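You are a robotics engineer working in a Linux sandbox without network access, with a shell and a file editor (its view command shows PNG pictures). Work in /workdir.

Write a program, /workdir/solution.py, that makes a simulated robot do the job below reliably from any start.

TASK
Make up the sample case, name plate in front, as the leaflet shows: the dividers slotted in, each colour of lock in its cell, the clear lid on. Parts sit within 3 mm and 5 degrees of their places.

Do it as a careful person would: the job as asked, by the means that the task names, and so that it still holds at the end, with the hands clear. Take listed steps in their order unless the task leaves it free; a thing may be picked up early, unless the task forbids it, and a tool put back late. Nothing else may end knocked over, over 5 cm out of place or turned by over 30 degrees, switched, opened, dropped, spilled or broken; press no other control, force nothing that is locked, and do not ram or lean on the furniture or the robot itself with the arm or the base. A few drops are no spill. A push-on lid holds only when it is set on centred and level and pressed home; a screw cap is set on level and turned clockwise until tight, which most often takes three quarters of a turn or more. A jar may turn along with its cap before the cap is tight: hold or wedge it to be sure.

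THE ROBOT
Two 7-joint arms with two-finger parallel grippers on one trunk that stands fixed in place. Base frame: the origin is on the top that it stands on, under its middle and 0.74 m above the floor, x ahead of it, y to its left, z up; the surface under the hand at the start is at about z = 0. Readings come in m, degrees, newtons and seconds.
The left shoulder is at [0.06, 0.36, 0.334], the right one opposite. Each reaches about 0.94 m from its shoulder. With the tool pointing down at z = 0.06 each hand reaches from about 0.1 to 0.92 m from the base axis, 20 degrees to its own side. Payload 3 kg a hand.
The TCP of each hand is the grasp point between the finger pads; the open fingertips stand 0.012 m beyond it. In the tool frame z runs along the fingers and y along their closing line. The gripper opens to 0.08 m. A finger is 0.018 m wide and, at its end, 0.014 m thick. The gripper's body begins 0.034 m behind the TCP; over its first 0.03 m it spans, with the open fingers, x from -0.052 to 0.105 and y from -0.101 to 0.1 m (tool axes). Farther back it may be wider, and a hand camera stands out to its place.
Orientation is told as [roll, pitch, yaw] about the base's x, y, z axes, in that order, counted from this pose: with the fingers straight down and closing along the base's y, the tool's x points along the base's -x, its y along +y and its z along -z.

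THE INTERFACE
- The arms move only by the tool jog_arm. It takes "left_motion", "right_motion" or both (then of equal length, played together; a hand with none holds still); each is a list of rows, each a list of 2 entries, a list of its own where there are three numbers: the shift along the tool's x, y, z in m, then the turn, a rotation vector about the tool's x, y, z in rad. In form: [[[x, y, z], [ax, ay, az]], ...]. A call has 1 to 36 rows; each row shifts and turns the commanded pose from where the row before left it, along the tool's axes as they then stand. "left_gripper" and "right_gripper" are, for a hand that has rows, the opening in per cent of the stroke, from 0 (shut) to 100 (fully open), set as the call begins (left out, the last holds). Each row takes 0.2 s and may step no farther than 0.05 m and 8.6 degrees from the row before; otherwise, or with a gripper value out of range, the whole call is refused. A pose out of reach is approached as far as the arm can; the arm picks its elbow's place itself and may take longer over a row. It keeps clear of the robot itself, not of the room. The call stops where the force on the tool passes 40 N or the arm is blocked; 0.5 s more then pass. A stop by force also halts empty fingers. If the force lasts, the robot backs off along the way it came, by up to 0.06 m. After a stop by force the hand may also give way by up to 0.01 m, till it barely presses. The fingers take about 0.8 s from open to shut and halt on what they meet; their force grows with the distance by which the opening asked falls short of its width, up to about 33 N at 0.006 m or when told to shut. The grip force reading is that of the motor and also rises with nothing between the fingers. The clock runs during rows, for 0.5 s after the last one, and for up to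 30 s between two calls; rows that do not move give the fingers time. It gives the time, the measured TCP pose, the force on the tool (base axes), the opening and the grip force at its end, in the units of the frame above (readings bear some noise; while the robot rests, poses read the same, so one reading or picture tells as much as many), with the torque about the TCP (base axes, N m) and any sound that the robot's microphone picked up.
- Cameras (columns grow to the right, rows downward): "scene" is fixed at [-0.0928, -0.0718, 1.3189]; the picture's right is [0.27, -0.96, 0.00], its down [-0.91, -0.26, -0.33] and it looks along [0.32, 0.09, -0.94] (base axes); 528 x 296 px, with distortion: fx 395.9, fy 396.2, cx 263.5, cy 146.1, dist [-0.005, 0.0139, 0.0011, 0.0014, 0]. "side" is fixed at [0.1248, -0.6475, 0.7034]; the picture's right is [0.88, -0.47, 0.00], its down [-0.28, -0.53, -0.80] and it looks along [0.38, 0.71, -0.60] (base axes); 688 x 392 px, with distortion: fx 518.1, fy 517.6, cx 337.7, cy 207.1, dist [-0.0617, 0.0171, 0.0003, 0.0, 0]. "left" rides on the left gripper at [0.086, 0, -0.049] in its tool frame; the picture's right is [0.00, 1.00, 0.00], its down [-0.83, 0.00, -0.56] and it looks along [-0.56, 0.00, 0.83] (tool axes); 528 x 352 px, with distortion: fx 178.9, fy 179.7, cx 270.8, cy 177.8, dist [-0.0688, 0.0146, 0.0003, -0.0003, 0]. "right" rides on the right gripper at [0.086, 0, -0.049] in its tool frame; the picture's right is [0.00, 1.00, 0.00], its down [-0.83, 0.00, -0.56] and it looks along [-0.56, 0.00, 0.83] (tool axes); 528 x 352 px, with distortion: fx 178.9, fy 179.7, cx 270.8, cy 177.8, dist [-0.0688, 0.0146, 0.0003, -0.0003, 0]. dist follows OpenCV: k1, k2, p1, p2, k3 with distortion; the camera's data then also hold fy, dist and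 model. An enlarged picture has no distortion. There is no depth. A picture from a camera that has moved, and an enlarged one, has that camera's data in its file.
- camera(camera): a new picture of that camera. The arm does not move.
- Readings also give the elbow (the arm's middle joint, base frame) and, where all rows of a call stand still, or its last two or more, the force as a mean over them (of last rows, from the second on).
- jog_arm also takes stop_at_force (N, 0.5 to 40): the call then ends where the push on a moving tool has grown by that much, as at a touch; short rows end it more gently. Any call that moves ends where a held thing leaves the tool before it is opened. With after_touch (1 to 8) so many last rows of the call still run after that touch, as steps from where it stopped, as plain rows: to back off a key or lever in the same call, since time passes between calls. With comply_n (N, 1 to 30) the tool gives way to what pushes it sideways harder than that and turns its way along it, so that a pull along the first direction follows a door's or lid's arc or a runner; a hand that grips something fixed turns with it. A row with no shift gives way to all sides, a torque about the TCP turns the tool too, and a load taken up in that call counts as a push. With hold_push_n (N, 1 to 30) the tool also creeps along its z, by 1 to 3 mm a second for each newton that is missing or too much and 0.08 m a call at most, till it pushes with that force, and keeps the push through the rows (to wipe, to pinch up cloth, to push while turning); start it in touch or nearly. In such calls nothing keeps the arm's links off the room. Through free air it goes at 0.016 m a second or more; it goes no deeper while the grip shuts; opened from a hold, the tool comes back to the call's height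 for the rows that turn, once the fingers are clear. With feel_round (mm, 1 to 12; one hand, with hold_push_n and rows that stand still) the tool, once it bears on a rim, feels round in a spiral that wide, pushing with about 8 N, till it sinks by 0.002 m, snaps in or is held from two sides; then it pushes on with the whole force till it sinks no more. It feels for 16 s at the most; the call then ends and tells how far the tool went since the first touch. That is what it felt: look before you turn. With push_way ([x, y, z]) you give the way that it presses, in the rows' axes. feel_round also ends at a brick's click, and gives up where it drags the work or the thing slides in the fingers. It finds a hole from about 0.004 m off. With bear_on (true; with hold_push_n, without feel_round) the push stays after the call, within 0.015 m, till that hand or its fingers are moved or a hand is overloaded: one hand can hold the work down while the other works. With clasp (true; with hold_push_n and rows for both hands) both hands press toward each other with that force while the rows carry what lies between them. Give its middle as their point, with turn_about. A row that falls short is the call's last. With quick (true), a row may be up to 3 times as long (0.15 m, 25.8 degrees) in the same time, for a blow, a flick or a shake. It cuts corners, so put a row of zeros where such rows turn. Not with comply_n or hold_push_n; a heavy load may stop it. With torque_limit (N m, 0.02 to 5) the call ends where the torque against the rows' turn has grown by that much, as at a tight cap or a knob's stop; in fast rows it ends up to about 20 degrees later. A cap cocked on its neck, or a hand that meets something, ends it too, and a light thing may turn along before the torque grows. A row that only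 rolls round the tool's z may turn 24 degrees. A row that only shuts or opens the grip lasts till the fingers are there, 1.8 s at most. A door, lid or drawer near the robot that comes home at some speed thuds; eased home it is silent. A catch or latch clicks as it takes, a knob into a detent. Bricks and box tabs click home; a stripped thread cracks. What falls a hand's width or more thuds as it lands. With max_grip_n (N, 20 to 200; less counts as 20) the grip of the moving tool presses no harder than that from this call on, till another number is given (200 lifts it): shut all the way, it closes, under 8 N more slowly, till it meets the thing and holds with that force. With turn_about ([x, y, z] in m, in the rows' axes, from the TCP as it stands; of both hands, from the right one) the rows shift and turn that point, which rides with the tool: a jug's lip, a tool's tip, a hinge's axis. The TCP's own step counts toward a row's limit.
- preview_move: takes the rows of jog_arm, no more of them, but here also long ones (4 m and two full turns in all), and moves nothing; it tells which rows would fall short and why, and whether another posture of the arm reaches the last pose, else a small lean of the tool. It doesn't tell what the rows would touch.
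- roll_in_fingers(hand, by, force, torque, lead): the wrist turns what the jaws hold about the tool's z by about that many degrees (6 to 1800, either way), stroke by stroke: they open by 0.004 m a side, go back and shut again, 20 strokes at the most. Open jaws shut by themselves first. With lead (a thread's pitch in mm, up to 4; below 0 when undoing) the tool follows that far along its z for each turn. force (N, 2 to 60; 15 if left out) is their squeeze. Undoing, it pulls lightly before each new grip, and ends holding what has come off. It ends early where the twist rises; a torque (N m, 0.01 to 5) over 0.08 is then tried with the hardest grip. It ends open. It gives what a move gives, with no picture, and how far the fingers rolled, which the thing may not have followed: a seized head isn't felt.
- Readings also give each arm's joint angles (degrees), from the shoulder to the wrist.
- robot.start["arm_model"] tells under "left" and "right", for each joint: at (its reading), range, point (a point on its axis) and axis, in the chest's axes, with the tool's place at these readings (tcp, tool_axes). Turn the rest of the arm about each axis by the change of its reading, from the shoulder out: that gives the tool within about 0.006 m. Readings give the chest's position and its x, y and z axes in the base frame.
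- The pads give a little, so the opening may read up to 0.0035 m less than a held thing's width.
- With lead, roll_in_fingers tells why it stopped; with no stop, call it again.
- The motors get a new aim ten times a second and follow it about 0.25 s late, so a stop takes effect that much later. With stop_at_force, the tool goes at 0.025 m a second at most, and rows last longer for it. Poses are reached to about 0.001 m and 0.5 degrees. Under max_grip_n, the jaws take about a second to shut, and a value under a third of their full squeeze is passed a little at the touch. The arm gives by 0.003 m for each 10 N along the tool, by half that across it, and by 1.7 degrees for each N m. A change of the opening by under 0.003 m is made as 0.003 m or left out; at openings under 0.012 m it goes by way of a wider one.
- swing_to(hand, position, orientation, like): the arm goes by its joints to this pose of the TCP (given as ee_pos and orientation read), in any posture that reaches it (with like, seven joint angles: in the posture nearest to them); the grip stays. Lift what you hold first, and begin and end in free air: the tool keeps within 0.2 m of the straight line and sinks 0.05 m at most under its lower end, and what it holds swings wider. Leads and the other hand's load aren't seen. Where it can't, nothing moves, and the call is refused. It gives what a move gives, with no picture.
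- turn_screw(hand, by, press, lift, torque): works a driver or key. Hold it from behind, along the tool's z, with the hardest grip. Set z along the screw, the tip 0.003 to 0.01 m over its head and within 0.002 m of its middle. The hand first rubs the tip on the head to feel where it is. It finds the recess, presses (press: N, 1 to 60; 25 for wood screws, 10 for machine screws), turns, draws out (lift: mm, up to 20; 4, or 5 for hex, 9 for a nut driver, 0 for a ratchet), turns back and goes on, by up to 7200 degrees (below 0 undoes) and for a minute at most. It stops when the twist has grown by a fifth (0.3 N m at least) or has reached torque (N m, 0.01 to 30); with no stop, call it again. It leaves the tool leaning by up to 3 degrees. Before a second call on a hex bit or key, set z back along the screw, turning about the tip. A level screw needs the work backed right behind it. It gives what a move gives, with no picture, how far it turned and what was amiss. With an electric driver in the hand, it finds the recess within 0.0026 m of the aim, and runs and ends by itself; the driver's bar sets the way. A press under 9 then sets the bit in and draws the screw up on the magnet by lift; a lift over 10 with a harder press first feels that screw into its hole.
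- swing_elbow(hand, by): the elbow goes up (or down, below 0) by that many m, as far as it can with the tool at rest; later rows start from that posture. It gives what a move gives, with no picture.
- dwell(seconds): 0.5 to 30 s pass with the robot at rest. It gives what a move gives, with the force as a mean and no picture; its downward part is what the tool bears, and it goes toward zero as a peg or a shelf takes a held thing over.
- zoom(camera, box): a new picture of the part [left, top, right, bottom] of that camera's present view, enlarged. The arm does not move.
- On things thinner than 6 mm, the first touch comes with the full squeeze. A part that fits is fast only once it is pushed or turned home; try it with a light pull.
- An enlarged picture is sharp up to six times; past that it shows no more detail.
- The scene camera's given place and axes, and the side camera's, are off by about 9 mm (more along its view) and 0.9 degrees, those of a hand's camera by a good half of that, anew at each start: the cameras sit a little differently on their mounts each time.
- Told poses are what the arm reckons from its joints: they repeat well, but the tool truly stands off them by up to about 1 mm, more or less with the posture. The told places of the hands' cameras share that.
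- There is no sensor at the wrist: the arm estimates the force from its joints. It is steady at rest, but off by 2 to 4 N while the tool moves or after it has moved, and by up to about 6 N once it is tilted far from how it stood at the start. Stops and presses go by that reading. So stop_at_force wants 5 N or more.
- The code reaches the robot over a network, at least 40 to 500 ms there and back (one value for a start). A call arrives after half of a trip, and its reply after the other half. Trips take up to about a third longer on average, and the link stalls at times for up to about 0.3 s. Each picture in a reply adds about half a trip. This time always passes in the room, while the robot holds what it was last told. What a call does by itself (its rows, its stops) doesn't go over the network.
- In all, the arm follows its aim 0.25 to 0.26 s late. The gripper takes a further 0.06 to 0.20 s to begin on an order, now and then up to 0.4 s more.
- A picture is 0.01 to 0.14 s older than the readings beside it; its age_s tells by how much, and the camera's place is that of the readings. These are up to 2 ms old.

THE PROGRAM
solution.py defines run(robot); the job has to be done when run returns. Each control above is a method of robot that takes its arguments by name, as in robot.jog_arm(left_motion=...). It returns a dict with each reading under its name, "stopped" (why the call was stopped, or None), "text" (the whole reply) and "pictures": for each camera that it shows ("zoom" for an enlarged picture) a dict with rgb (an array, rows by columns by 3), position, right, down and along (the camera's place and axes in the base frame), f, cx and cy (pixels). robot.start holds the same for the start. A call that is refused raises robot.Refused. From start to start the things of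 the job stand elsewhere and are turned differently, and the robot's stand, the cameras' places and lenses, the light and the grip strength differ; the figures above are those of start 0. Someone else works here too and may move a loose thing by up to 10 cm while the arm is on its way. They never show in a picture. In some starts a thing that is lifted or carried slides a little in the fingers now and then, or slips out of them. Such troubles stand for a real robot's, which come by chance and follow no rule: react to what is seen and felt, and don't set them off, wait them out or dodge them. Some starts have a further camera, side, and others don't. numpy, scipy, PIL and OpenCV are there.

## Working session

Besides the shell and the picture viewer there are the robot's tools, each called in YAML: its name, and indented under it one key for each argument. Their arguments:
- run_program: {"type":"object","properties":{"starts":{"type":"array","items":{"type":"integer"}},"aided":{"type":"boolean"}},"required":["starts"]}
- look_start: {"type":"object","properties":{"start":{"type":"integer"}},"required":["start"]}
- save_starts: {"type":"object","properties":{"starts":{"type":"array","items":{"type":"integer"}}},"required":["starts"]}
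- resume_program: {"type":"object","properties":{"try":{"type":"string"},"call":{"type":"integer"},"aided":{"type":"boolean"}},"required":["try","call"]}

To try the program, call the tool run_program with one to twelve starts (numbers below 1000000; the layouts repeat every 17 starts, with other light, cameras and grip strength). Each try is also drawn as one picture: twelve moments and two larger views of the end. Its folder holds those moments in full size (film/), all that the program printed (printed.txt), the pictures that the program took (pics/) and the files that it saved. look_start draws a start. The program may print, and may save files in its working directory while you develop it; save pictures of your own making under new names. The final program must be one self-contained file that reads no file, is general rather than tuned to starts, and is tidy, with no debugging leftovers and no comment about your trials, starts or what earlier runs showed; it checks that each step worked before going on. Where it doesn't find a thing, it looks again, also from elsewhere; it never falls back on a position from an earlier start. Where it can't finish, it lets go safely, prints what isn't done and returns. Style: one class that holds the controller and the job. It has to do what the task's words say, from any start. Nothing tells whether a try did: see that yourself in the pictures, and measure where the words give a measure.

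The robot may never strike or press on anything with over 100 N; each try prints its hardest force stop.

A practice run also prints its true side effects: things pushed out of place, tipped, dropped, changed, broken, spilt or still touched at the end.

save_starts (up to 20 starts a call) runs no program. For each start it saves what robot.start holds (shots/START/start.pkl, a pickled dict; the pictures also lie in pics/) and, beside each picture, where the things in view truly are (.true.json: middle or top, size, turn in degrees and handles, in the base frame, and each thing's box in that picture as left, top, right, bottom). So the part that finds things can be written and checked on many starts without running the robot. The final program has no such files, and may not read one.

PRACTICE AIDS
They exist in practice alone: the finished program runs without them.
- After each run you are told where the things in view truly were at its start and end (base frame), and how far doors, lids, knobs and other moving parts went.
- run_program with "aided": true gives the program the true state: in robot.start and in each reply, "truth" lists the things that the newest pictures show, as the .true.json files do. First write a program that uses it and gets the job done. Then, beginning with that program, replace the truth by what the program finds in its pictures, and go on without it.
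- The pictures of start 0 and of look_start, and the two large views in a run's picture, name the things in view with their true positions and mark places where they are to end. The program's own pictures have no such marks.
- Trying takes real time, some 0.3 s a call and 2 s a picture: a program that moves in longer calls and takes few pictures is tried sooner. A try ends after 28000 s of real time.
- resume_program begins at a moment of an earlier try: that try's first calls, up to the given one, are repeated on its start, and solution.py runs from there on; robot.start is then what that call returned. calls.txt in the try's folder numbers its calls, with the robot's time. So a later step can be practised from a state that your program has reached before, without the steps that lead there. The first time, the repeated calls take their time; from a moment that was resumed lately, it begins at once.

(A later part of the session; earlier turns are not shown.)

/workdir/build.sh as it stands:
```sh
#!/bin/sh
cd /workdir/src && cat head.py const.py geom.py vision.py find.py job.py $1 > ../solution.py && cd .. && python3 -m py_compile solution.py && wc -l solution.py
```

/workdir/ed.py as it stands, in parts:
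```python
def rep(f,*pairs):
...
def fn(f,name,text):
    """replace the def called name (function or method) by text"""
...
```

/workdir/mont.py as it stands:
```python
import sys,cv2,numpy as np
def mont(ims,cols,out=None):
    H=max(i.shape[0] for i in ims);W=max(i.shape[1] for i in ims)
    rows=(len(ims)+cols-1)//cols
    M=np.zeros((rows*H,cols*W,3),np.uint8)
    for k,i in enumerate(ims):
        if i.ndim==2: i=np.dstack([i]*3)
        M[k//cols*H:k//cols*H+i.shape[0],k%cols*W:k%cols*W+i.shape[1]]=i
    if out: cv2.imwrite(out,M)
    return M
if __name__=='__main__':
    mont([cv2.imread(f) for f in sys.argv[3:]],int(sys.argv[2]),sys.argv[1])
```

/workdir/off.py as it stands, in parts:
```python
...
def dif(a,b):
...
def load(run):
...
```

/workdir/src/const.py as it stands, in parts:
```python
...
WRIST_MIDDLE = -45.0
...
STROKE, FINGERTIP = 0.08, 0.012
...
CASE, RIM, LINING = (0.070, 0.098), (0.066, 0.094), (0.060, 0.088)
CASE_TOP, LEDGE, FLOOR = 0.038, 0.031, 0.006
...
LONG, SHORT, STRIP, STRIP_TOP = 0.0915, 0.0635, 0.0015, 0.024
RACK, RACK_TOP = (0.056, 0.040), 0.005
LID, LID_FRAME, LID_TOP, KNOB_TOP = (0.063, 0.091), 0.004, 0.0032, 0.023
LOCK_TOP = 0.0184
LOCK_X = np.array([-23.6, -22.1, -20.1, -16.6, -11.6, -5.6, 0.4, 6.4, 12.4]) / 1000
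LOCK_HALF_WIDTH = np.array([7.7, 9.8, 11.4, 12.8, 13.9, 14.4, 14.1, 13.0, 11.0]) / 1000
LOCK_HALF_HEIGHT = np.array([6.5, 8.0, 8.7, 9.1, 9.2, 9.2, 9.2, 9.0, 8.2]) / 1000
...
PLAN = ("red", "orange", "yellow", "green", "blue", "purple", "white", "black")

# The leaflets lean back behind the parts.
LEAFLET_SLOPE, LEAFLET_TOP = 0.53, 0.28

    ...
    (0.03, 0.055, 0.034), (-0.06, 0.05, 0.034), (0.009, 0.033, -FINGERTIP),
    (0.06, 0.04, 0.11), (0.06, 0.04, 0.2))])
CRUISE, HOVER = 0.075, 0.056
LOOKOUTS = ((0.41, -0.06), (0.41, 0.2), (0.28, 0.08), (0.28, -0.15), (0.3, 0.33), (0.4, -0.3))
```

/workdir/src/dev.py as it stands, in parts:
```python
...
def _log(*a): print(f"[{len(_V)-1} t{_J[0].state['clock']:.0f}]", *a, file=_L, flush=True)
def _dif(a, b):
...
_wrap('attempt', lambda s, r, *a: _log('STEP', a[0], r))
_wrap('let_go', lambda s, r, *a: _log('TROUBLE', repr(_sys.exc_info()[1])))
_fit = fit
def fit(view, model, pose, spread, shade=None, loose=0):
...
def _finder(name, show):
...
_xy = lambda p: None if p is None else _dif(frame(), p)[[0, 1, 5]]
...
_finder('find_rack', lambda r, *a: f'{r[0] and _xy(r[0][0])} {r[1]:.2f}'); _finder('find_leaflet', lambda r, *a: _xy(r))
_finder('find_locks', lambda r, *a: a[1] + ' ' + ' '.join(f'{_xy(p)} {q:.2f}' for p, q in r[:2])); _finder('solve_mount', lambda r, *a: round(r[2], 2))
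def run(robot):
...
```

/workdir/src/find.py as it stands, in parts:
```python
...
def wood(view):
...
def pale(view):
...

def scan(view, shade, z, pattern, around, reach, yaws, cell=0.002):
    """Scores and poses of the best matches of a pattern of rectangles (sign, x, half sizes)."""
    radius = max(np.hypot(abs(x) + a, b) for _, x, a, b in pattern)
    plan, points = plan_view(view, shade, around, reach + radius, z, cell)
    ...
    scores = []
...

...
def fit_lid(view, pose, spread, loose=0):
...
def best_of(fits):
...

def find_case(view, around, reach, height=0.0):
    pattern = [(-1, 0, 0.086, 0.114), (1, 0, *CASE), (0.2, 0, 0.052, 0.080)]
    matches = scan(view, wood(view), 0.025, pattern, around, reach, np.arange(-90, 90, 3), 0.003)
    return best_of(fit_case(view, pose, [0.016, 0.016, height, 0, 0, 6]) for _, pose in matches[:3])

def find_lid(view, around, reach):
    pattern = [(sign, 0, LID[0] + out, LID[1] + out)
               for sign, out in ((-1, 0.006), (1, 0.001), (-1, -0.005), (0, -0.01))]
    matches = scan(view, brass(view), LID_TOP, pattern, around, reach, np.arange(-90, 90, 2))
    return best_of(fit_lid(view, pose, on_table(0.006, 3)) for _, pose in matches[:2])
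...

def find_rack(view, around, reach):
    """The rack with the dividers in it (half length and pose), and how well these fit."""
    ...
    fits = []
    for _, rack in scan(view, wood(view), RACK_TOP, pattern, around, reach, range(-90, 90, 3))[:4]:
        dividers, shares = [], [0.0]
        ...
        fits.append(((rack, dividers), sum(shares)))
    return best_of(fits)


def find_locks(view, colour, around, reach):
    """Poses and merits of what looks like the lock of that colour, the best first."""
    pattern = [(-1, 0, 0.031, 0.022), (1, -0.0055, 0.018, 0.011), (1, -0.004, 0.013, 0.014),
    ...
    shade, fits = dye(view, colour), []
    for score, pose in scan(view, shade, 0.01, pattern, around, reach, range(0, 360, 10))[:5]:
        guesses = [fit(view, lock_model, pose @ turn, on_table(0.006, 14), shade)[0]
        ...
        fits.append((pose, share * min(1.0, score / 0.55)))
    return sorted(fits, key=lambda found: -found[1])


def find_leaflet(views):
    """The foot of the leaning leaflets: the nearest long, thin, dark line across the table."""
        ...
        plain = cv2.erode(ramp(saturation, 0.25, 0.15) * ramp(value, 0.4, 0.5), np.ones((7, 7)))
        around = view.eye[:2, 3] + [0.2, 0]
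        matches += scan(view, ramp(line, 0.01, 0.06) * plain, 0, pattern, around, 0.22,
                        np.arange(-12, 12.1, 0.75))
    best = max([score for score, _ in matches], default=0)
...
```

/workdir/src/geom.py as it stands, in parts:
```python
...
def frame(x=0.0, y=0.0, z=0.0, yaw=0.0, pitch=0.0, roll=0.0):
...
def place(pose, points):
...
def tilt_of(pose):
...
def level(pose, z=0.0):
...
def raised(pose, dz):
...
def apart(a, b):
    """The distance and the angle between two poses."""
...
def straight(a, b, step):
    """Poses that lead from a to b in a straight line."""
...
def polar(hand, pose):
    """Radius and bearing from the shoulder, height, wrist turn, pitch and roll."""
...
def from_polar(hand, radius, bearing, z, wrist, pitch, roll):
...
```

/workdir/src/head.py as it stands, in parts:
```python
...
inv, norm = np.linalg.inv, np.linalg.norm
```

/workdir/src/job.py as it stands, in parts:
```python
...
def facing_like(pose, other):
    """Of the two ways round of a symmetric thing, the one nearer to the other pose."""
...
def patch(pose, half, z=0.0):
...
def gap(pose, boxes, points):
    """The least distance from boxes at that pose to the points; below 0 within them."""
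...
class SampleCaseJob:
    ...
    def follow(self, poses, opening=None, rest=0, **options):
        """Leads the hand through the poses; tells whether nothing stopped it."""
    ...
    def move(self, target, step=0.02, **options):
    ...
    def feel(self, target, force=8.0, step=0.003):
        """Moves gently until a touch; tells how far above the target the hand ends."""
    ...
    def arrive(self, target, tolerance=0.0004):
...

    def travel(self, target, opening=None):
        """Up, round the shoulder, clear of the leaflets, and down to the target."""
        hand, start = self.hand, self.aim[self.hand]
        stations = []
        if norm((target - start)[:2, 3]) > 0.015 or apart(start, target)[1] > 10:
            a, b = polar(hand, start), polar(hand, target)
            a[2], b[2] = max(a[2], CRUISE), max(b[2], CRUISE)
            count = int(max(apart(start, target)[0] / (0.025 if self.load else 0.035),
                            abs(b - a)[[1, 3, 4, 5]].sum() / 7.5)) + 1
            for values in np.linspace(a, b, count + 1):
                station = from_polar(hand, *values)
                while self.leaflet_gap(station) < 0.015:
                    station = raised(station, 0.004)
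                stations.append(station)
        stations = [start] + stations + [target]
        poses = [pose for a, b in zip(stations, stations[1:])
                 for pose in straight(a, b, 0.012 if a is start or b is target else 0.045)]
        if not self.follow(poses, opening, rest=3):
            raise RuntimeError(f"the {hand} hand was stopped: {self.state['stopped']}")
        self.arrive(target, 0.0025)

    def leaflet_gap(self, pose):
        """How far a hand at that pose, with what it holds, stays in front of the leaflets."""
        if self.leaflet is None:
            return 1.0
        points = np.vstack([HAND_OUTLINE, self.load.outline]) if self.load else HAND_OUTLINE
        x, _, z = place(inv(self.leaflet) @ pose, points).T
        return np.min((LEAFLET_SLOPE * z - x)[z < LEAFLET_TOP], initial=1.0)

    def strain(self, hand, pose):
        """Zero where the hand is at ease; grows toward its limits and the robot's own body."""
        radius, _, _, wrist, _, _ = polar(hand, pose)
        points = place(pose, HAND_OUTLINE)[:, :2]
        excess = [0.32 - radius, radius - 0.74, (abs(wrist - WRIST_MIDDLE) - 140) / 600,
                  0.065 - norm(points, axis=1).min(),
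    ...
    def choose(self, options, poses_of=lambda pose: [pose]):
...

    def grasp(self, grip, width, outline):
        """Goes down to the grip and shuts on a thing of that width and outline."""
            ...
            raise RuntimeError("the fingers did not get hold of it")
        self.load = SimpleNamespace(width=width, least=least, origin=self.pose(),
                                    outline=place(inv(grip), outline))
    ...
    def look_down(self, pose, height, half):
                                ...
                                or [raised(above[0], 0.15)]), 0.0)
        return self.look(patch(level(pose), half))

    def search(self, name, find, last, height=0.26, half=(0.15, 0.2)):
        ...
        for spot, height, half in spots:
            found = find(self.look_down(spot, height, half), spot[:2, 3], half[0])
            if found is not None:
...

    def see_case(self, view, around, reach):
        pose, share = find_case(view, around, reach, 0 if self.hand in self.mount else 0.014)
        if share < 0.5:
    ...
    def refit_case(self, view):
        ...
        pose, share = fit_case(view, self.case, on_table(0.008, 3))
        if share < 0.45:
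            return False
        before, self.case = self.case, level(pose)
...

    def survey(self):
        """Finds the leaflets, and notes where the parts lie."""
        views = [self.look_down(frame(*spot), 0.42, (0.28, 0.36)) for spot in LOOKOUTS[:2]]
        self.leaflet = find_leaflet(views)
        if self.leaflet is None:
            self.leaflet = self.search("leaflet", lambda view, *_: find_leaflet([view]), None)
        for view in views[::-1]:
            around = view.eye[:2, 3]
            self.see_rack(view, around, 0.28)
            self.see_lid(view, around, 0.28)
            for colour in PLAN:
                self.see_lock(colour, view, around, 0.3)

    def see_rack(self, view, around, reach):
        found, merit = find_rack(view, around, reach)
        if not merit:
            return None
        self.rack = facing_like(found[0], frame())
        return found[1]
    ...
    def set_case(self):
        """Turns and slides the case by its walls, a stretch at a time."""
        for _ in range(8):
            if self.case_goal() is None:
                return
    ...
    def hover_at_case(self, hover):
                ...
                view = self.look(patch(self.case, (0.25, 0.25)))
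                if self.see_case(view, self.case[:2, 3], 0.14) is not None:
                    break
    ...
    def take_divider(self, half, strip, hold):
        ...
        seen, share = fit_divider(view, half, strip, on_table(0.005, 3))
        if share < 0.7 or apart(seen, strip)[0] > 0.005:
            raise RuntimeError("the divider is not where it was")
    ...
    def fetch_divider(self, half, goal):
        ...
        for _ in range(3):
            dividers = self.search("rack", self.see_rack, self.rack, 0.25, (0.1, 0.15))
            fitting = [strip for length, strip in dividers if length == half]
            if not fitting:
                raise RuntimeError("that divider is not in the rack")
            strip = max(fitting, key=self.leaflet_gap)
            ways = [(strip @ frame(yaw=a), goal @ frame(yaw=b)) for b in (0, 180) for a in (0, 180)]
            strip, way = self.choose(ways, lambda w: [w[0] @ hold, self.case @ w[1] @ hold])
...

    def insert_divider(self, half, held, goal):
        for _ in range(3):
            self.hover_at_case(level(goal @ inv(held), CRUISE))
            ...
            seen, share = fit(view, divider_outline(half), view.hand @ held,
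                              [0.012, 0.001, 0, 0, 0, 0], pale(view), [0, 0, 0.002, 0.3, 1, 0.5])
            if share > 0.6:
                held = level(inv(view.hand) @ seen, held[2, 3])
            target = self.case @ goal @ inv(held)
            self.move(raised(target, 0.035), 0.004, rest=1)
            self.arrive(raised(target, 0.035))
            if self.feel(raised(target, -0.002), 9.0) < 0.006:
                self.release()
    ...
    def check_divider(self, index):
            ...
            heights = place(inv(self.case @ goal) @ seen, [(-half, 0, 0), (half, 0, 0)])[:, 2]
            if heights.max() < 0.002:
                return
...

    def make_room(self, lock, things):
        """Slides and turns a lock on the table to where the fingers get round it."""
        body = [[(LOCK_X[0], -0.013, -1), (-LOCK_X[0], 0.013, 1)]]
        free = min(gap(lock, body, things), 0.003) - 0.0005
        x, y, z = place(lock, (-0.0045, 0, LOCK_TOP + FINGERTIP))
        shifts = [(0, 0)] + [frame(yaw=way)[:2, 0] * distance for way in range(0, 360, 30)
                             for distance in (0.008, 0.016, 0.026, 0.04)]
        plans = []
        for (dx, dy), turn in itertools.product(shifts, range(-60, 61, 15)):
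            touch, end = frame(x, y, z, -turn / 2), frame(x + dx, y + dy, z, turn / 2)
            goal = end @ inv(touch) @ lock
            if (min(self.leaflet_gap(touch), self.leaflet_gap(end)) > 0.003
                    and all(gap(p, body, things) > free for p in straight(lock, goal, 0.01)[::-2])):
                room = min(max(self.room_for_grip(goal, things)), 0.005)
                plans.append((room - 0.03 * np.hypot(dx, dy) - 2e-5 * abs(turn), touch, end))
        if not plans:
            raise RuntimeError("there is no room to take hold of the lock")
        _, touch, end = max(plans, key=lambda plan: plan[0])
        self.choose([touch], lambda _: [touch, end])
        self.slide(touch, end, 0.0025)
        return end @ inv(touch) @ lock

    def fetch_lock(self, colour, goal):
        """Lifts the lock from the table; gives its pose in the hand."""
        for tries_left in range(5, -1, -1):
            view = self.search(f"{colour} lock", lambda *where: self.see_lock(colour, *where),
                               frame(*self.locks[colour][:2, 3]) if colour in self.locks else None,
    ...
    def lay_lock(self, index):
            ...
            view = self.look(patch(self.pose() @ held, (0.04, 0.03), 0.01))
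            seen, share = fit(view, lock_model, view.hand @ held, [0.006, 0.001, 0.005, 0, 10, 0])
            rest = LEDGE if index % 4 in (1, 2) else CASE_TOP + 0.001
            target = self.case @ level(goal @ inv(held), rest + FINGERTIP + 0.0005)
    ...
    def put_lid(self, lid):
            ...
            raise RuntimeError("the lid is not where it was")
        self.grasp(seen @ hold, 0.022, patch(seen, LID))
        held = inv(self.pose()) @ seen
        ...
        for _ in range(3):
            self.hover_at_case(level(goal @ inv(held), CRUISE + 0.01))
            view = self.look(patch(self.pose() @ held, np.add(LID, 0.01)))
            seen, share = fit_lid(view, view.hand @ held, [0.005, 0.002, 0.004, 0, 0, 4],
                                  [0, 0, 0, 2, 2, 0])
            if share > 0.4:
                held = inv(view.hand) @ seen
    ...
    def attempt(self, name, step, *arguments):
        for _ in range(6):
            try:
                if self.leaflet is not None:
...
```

View /workdir/v/a.png

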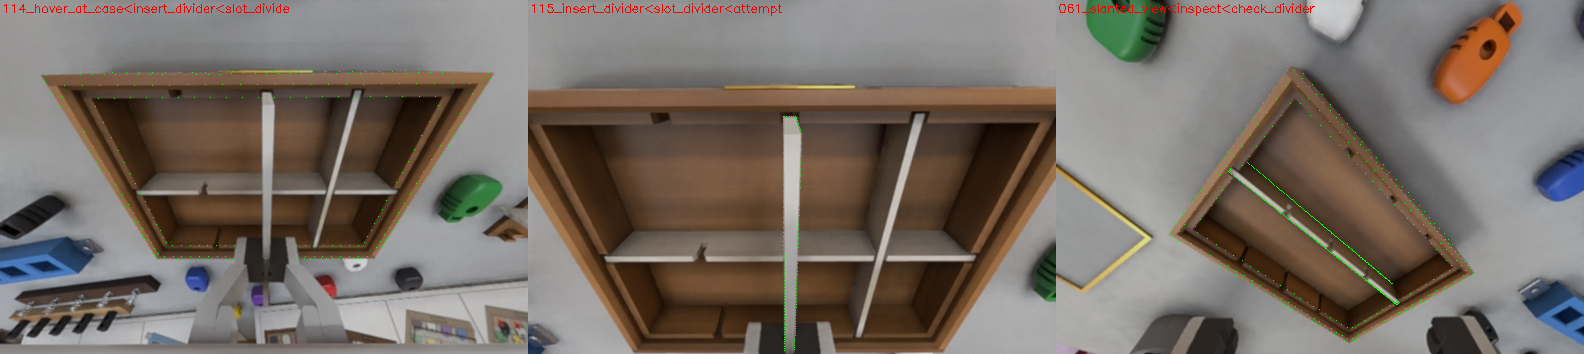

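```bash
cd /workdir && python3 - <<'E'
from ed import *
rep('const','[7.7, 9.8, 11.4, 12.8, 13.9, 14.4, 14.1, 13.0, 11.0]','[7.9, 10.1, 11.7, 13.2, 14.3, 14.8, 14.5, 13.4, 11.3]',
'''# The leaflets lean back behind the parts.
LEAFLET_SLOPE, LEAFLET_TOP = 0.53, 0.28''','''# The leaflets lean back behind the parts, and a wall stands behind them.
LEAFLET_SLOPE, LEAFLET_DEPTH = 0.53, 0.17''',
'(0.06, 0.04, 0.11), (0.06, 0.04, 0.2))])','(0.06, 0.04, 0.11), (0.06, 0.04, 0.2), (0.05, 0.05, 0.3), (-0.05, 0.05, 0.3))])',
'((0.41, -0.06), (0.41, 0.2),','((0.39, -0.06), (0.39, 0.2),','(0.4, -0.3))','(0.39, -0.3))')
fn('job','travel','''
    def travel(self, target, opening=None):
        """Up, across clear of the shoulder and the leaflets, and down to the target."""
        hand, start = self.hand, self.aim[self.hand]
        stations = []
        if norm((target - start)[:2, 3]) > 0.015 or apart(start, target)[1] > 10:
            a, b = polar(hand, start), polar(hand, target)
            a[2], b[2] = max(a[2], self.cruise()), max(b[2], self.cruise())
            count = int(max(apart(start, target)[0] / (0.025 if self.load else 0.035),
                            abs(b - a)[[1, 3, 4, 5]].sum() / 7.5)) + 2
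            line = np.linspace(start[:2, 3], target[:2, 3], count)
            for spot, (widest, _, *rest) in zip(line, np.linspace(a, b, count)):
                radius, bearing = polar(hand, frame(*spot))[:2]
                station = from_polar(hand, max(radius, min(widest, 0.42)), bearing, *rest)
                while self.leaflet_gap(station) < 0.015:
                    station = frame(-0.004 * (station[2, 3] > 0.1), 0, 0.003) @ station
                stations.append(station)
        stations = [start] + stations + [target]
        poses = [pose for a, b in zip(stations, stations[1:])
                 for pose in straight(a, b, 0.012 if a is start or b is target else 0.045)]
        if not self.follow(poses, opening, rest=3):
            self.balked.append((hand, target))
            raise RuntimeError(f"the {hand} hand was stopped: {self.state['stopped']}")
        self.arrive(target, 0.0025)
''')
fn('job','rise','''
    def cruise(self):
        return self.load.cruise if self.load else CRUISE

    def rise(self):
        aim = self.aim[self.hand]
        if aim[2, 3] < self.cruise() - 0.001:
            self.move(raised(aim, self.cruise() - aim[2, 3]), 0.008)
''')
rep('job','return np.min((LEAFLET_SLOPE * z - x)[z < LEAFLET_TOP], initial=1.0)','return np.min(np.minimum(LEAFLET_SLOPE * z, LEAFLET_DEPTH) - x)',
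'''        radius, _, _, wrist, _, _ = polar(hand, pose)
''','''        radii = [polar(hand, pose @ frame(z=z))[0] for z in (0.1, 0.21)]
        twist = abs(polar(hand, pose)[3] - WRIST_MIDDLE)
''','[0.32 - radius, radius - 0.74, (abs(wrist - WRIST_MIDDLE) - 140) / 600,','[0.32 - min(radii), max(radii) - 0.8, (twist - 140) / 600,',
'def grasp(self, grip, width, outline):','def grasp(self, grip, width, outline, cruise=CRUISE):',
'least=least, origin=self.pose(),','least=least, origin=self.pose(), cruise=cruise,',
'if share < 0.7 or apart(seen, strip)','if share < 0.45 or apart(seen, strip)',
'pale(view), [0, 0, 0.002, 0.3, 1, 0.5])','pale(view), [0, 0, 0, 0.3, 0, 0.5])',
'''    def insert_divider(self, half, held, goal):
        for _ in range(3):''','''    def insert_divider(self, half, held, goal):
        for along in (0, 0, -0.0012, 0.0012):''',
'''            target = self.case @ goal @ inv(held)
            self.move(raised(target, 0.035)''','''            target = self.case @ goal @ frame(along) @ inv(held)
            self.move(raised(target, 0.035)''',
'if self.feel(raised(target, -0.002), 9.0) < 0.006:','if self.feel(raised(target, -0.002), 9.0) < 0.0035:',
'''            if share < 0.45:
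                self.slotted.discard(index)''','''            if share < 0.35:
                self.slotted.discard(index)''','if heights.max() < 0.002:','if heights.max() < 0.003:',
'''            seen, share = fit(view, lock_model, view.hand @ held, [0.006, 0.001, 0.005, 0, 10, 0])
''','''            seen, share = fit(view, lock_model, view.hand @ held, [0.009, 0, 0, 0, 0, 0],
                              loose=[0, 0.001, 0.002, 0, 4, 0])
            if share > 0.6:
                held[0, 3] = (inv(view.hand) @ seen)[0, 3]
''')
E
cat > t5.py <<'E'
from off import *
for s in (4,9,10,13,15,5):
  for n,v in enumerate(load(f'014_start{s}')):
    if 'survey' in v.tag or 'fetch_divider' in v.tag and 'search' in v.tag and (s==4 and n<18 or s==15):
        pattern = [(-1, 0, 0.070, 0.056), (1, 0, *RACK)]
        M=scan(v, wood(v), RACK_TOP, pattern, v.eye[:2,3], .28, range(-90, 90, 3))[:4]
        print(s,n,[(round(float(a),2),*np.round(b[:2,3],2).tolist()) for a,b in M])
E
python3 t5.py
```

```text
4 8 [(0.52, 0.2, -0.08), (0.52, 0.26, -0.05), (0.52, 0.16, 0.03), (0.51, 0.24, 0.05)]
4 9 [(0.69, 0.4, 0.25), (0.52, 0.22, 0.05), (0.5, 0.27, -0.07), (0.5, 0.16, 0.02)]
4 13 [(0.66, 0.19, 0.04), (0.56, 0.27, -0.08), (0.53, 0.2, -0.09), (0.38, 0.19, -0.02)]
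4 14 [(0.62, 0.2, 0.05), (0.53, 0.25, -0.09), (0.53, 0.19, -0.07), (0.35, 0.2, -0.01)]
4 15 [(0.59, 0.25, 0.06), (0.56, 0.25, -0.09), (0.54, 0.18, -0.07), (0.54, 0.18, 0.05)]
4 16 [(0.55, 0.25, 0.06), (0.54, 0.25, -0.08), (0.53, 0.19, -0.07), (0.53, 0.19, 0.04)]
4 17 [(0.54, 0.25, 0.03), (0.54, 0.24, -0.07), (0.52, 0.18, 0.01), (0.49, 0.18, -0.06)]
9 8 [(0.52, 0.2, -0.05), (0.52, 0.19, 0.08), (0.52, 0.26, -0.03), (0.51, 0.25, 0.07)]
9 9 [(0.71, 0.41, 0.29), (0.52, 0.24, 0.07), (0.52, 0.18, -0.06), (0.51, 0.17, 0.05)]
10 8 [(0.68, 0.33, 0.21), (0.52, 0.22, 0.0), (0.52, 0.28, -0.03), (0.52, 0.19, -0.13)]
10 9 [(0.58, 0.33, 0.21), (0.52, 0.28, -0.03), (0.5, 0.22, 0.0), (0.36, 0.69, -0.08)]
13 8 [(0.52, 0.24, 0.08), (0.52, 0.22, -0.04), (0.52, 0.29, -0.04), (0.52, 0.3, 0.08)]
13 9 [(0.71, 0.44, 0.29), (0.52, 0.22, -0.06), (0.52, 0.3, 0.07), (0.5, 0.24, 0.07)]
15 8 [(0.53, 0.27, -0.06), (0.53, 0.31, 0.08), (0.52, 0.33, -0.04), (0.52, 0.25, 0.06)]
15 9 [(0.71, 0.45, 0.32), (0.53, 0.31, 0.07), (0.53, 0.27, -0.07), (0.52, 0.33, -0.05)]
15 10 [(0.76, 0.45, 0.32)]
15 12 [(0.71, 0.42, 0.32)]
15 17 [(0.78, 0.42, 0.32), (0.21, 0.36, 0.32), (0.21, 0.49, 0.32)]
15 22 [(0.84, 0.42, 0.32), (0.27, 0.36, 0.33), (0.23, 0.48, 0.33)]
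15 27 [(0.89, 0.42, 0.32), (0.29, 0.36, 0.31), (0.21, 0.48, 0.33)]
5 8 [(0.7, 0.44, 0.18), (0.52, 0.25, -0.21), (0.52, 0.26, -0.07), (0.51, 0.2, -0.1)]
5 9 [(0.63, 0.45, 0.18), (0.6, 0.21, 0.47), (0.55, 0.35, 0.47), (0.52, 0.29, -0.08)]
```

```bash
cd /workdir && python3 - <<'E'
from ed import *
rep('job','''        return self.look(patch(level(pose), half))
''','''        view = self.look(patch(level(pose), half))
        view.area = pose[:2, 3], half[0]
        return view
''','found = find(self.look_down(spot, height, half), spot[:2, 3], half[0])','found = find(self.look_down(spot, height, half))',
'''    def see_case(self, view, around, reach):
        pose, share = find_case(view, around, reach,''','''    def see_case(self, view):
        pose, share = find_case(view,''',
'''                if self.see_case(view, self.case[:2, 3], 0.14) is not None:''','''                view.area = self.case[:2, 3], 0.14
                if self.see_case(view) is not None:''',
'''            dividers = self.search("rack", self.see_rack, self.rack, 0.25, (0.1, 0.15))
            fitting = [strip for length, strip in dividers if length == half]
            if not fitting:
                raise RuntimeError("that divider is not in the rack")
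            strip = max(fitting, key=self.leaflet_gap)
''','''            dividers = self.search("divider", partial(self.see_rack, half), self.rack,
                                   0.25, (0.1, 0.15))
            strip = max((pose for size, pose in dividers if size == half), key=self.leaflet_gap)
''','lambda *where: self.see_lock(colour, *where)','partial(self.see_lock, colour)')
fn('job','survey','''
    def survey(self):
        """Finds the leaflets, and notes where the parts lie."""
        views = [self.look_down(frame(*spot), 0.42, (0.3, 0.36)) for spot in LOOKOUTS[:2]]
        self.leaflet = find_leaflet(*views)
        if self.leaflet is None:
            self.leaflet = self.search("leaflet", find_leaflet, None)
        self.see_rack(LONG, *views)
        self.see_lid(*views)
        for colour in PLAN:
            self.see_lock(colour, *views)

    def bare_table(self, view):
        """The view with the case and the leaflets left out."""
        case = [[(-CASE[0] - 0.002, -CASE[1] - 0.002, 0), (*np.add(CASE, 0.002), CASE_TOP)]]
        screens = [(self.case, case), (self.leaflet, [[(0.04, -2, 0), (2, 2, 0.03)]])]
        return SimpleNamespace(**{**vars(view), "screens": view.screens + screens})
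''')
fn('job','see_rack','''
    def see_rack(self, half, *views):
        """The rack's dividers, if one of that half length is among them."""
        found, merit = best_of(find_rack(self.bare_table(view)) for view in views)
        if not merit or half not in [size for size, _ in found[1]]:
            return None
        self.rack = facing_like(found[0], frame())
        return found[1]
''')
fn('job','see_lid','''
    def see_lid(self, *views):
        pose, share = best_of(map(find_lid, views))
        if share < 0.55:
            return None
        self.lid = pose
        return pose
''')
fn('job','see_lock','''
    def see_lock(self, colour, *views):
        pose, merit = best_of(find_lock(self.bare_table(view), colour) for view in views)
        if merit < (0.6 if colour == "black" else 0.47):
            return None
        self.locks[colour] = pose
        return views[0]
''')
rep('find','def scan(view, shade, z, pattern, around, reach, yaws, cell=0.002):','def scan(view, shade, z, pattern, yaws, cell=0.002, area=None):',
'''    radius = max(np.hypot''','''    around, reach = area or view.area
    radius = max(np.hypot''',
'def find_case(view, around, reach, height=0.0):','def find_case(view, height):','pattern, around, reach, np.arange(-90, 90, 3)','pattern, np.arange(-90, 90, 3)',
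'def find_lid(view, around, reach):','def find_lid(view):','pattern, around, reach, np.arange(-90, 90, 2)','pattern, np.arange(-90, 90, 2)',
'def find_rack(view, around, reach):','def find_rack(view):','pattern, around, reach, range(-90, 90, 3))[:4]','pattern, range(-90, 90, 3))[:3]',
'''def find_locks(view, colour, around, reach):
    """Poses and merits of what looks like the lock of that colour, the best first."""''','''def find_lock(view, colour):
    """The pose and the merit of what looks most like the lock of that colour."""''',
'pattern, around, reach, range(0, 360, 10)','pattern, range(0, 360, 10)','    return sorted(fits, key=lambda found: -found[1])','    return best_of(fits)',
'def find_leaflet(views):','def find_leaflet(*views):',
'''        around = view.eye[:2, 3] + [0.2, 0]
        matches += scan(view, ramp(line, 0.01, 0.06) * plain, 0, pattern, around, 0.22,
                        np.arange(-12, 12.1, 0.75))''','''        matches += scan(view, ramp(line, 0.01, 0.06) * plain, 0, pattern,
                        np.arange(-12, 12.1, 0.75), area=(view.eye[:2, 3] + [0.2, 0], 0.22))''')
fn('job','make_room','''
    def make_room(self, lock, things):
        """Slides and turns a lock on the table to where the fingers get round it."""
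        body = [[(LOCK_X[0], -0.013, -1), (-LOCK_X[0], 0.013, 1)]]
        free = min(gap(lock, body, things), 0.003) - 0.0005
        x, y, z = place(lock, (-0.0045, 0, LOCK_TOP))
        shifts = [(0, 0)] + [frame(yaw=way)[:2, 0] * distance for way in range(0, 360, 30)
                             for distance in (0.008, 0.016, 0.026, 0.04)]
        manners = [(turn, frame(z=FINGERTIP)) for turn in range(-60, 61, 15)]
        manners += [(0, frame(-0.005, pitch=-14) @ frame(0.008, 0, FINGERTIP))]
        plans = []
        for (dx, dy), (turn, hand) in itertools.product(shifts, manners):
            touch, end = frame(x, y, z, -turn / 2) @ hand, frame(x + dx, y + dy, z, turn / 2) @ hand
            if min(self.leaflet_gap(touch), self.leaflet_gap(end)) > 0.003:
                goal = end @ inv(touch) @ lock
                shoves = any(gap(p, body, things) < free for p in straight(lock, goal, 0.01)[::-2])
                room = min(max(self.room_for_grip(goal, things)), 0.005)
                effort = 0.03 * np.hypot(dx, dy) + 2e-5 * abs(turn) + 2e-4 * tilt_of(hand)
                plans.append((room - effort - 0.01 * shoves, touch, end))
        if not plans:
            raise RuntimeError("there is no room to take hold of the lock")
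        _, touch, end = max(plans, key=lambda plan: plan[0])
        self.choose([touch], lambda _: [touch, end])
        self.slide(touch, end, 0.0025)
        return end @ inv(touch) @ lock
''')
rep('job','self.grasp(seen @ hold, 0.022, patch(seen, LID))','self.grasp(seen @ hold, 0.022, patch(seen, LID), CRUISE + 0.025)',
'level(goal @ inv(held), CRUISE + 0.01)','level(goal @ inv(held), self.cruise())',
'''            seen, share = fit_lid(view, view.hand @ held, [0.005, 0.002, 0.004, 0, 0, 4],
                                  [0, 0, 0, 2, 2, 0])
''','''            seen, share = best_of(fit_lid(view, view.hand @ frame(pitch=pitch) @ held,
                                          [0.005, 0.003, 0.004, 0, 0, 4], [0, 0, 0, 3, 3, 0])
                                  for pitch in range(-24, 25, 3))
''','for _ in range(6):\n            try:','for _ in range(8):\n            try:')
rep('dev',"""_finder('find_locks', lambda r, *a: a[1] + ' ' + ' '.join(f'{_xy(p)} {q:.2f}' for p, q in r[:2]))""","""_finder('find_lock', lambda r, *a: f'{a[1]} {_xy(r[0])} {r[1]:.2f}')""",
"_log('TROUBLE', repr(_sys.exc_info()[1]))","_log('TROUBLE', str(_sys.exc_info()[1])[:60], s.hand, _dif(frame(), s.balked[-1][1]) if 'hand' in str(_sys.exc_info()[1]) else '')")
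E
cat > t6.py <<'E'
from off import *
for s in (4,9,13,15):
  for v in load(f'014_start{s}'):
    if v.tag.startswith('put_lid'):
        p0=v.fits[0][1];held=inv(v.hand)@p0
        if held[2,3]<-.03: continue
        t=time.time();R=[fit_lid(v, v.hand @ frame(pitch=pitch) @ held,[0.005, 0.003, 0.004, 0, 0, 4], [0, 0, 0, 3, 3, 0]) for pitch in range(-24,25,3)]
        p,q=best_of(R);print(s,np.array([r[1] for r in R]),dif(v.hand,p@inv(held)),round(time.time()-t))
E
python3 t6.py
```

```text
4 [0.36 0.39 0.4  0.42 0.4  0.41 1.   0.67 1.   1.   1.   0.47 0.34 0.32 0.38 0.37 0.14] [-0.16  0.11  0.46 -0.16 -0.06 -0.03] 4
9 [0.37 0.49 0.48 0.45 0.38 0.76 0.77 0.97 0.97 0.97 0.97 0.41 0.39 0.43 0.41 0.4  0.39] [-0.11 -0.11  0.57  0.05 -0.12  0.05] 5
13 [0.28 0.27 0.26 0.25 0.25 0.27 0.23 0.23 0.23 0.25 0.27 0.3  0.32 0.56 0.49 0.39 0.37] [ 0.26 -1.78 -2.55  1.44 17.15  1.7 ] 7
13 [0.32 0.32 0.29 0.3  0.55 0.62 0.65 0.66 0.88 0.89 0.8  0.71 0.57 0.58 0.57 0.41 0.35] [ 1.08 -1.73  1.05 -0.03  3.04  0.25] 5
15 [0.39 0.41 0.42 0.41 0.53 0.93 0.93 0.93 0.93 0.93 0.93 0.51 0.31 0.34 0.35 0.32 0.17] [ 0.08 -0.06 -0.04 -0.1   0.19 -0.05] 2
```

```bash
cd /workdir && python3 - <<'E'
from ed import *
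rep('job','range(-24, 25, 3))\n            if share > 0.4:','range(-24, 25, 4))\n            if share > 0.48:')
E
./build.sh dev.py
```

```text
1419 solution.py
```

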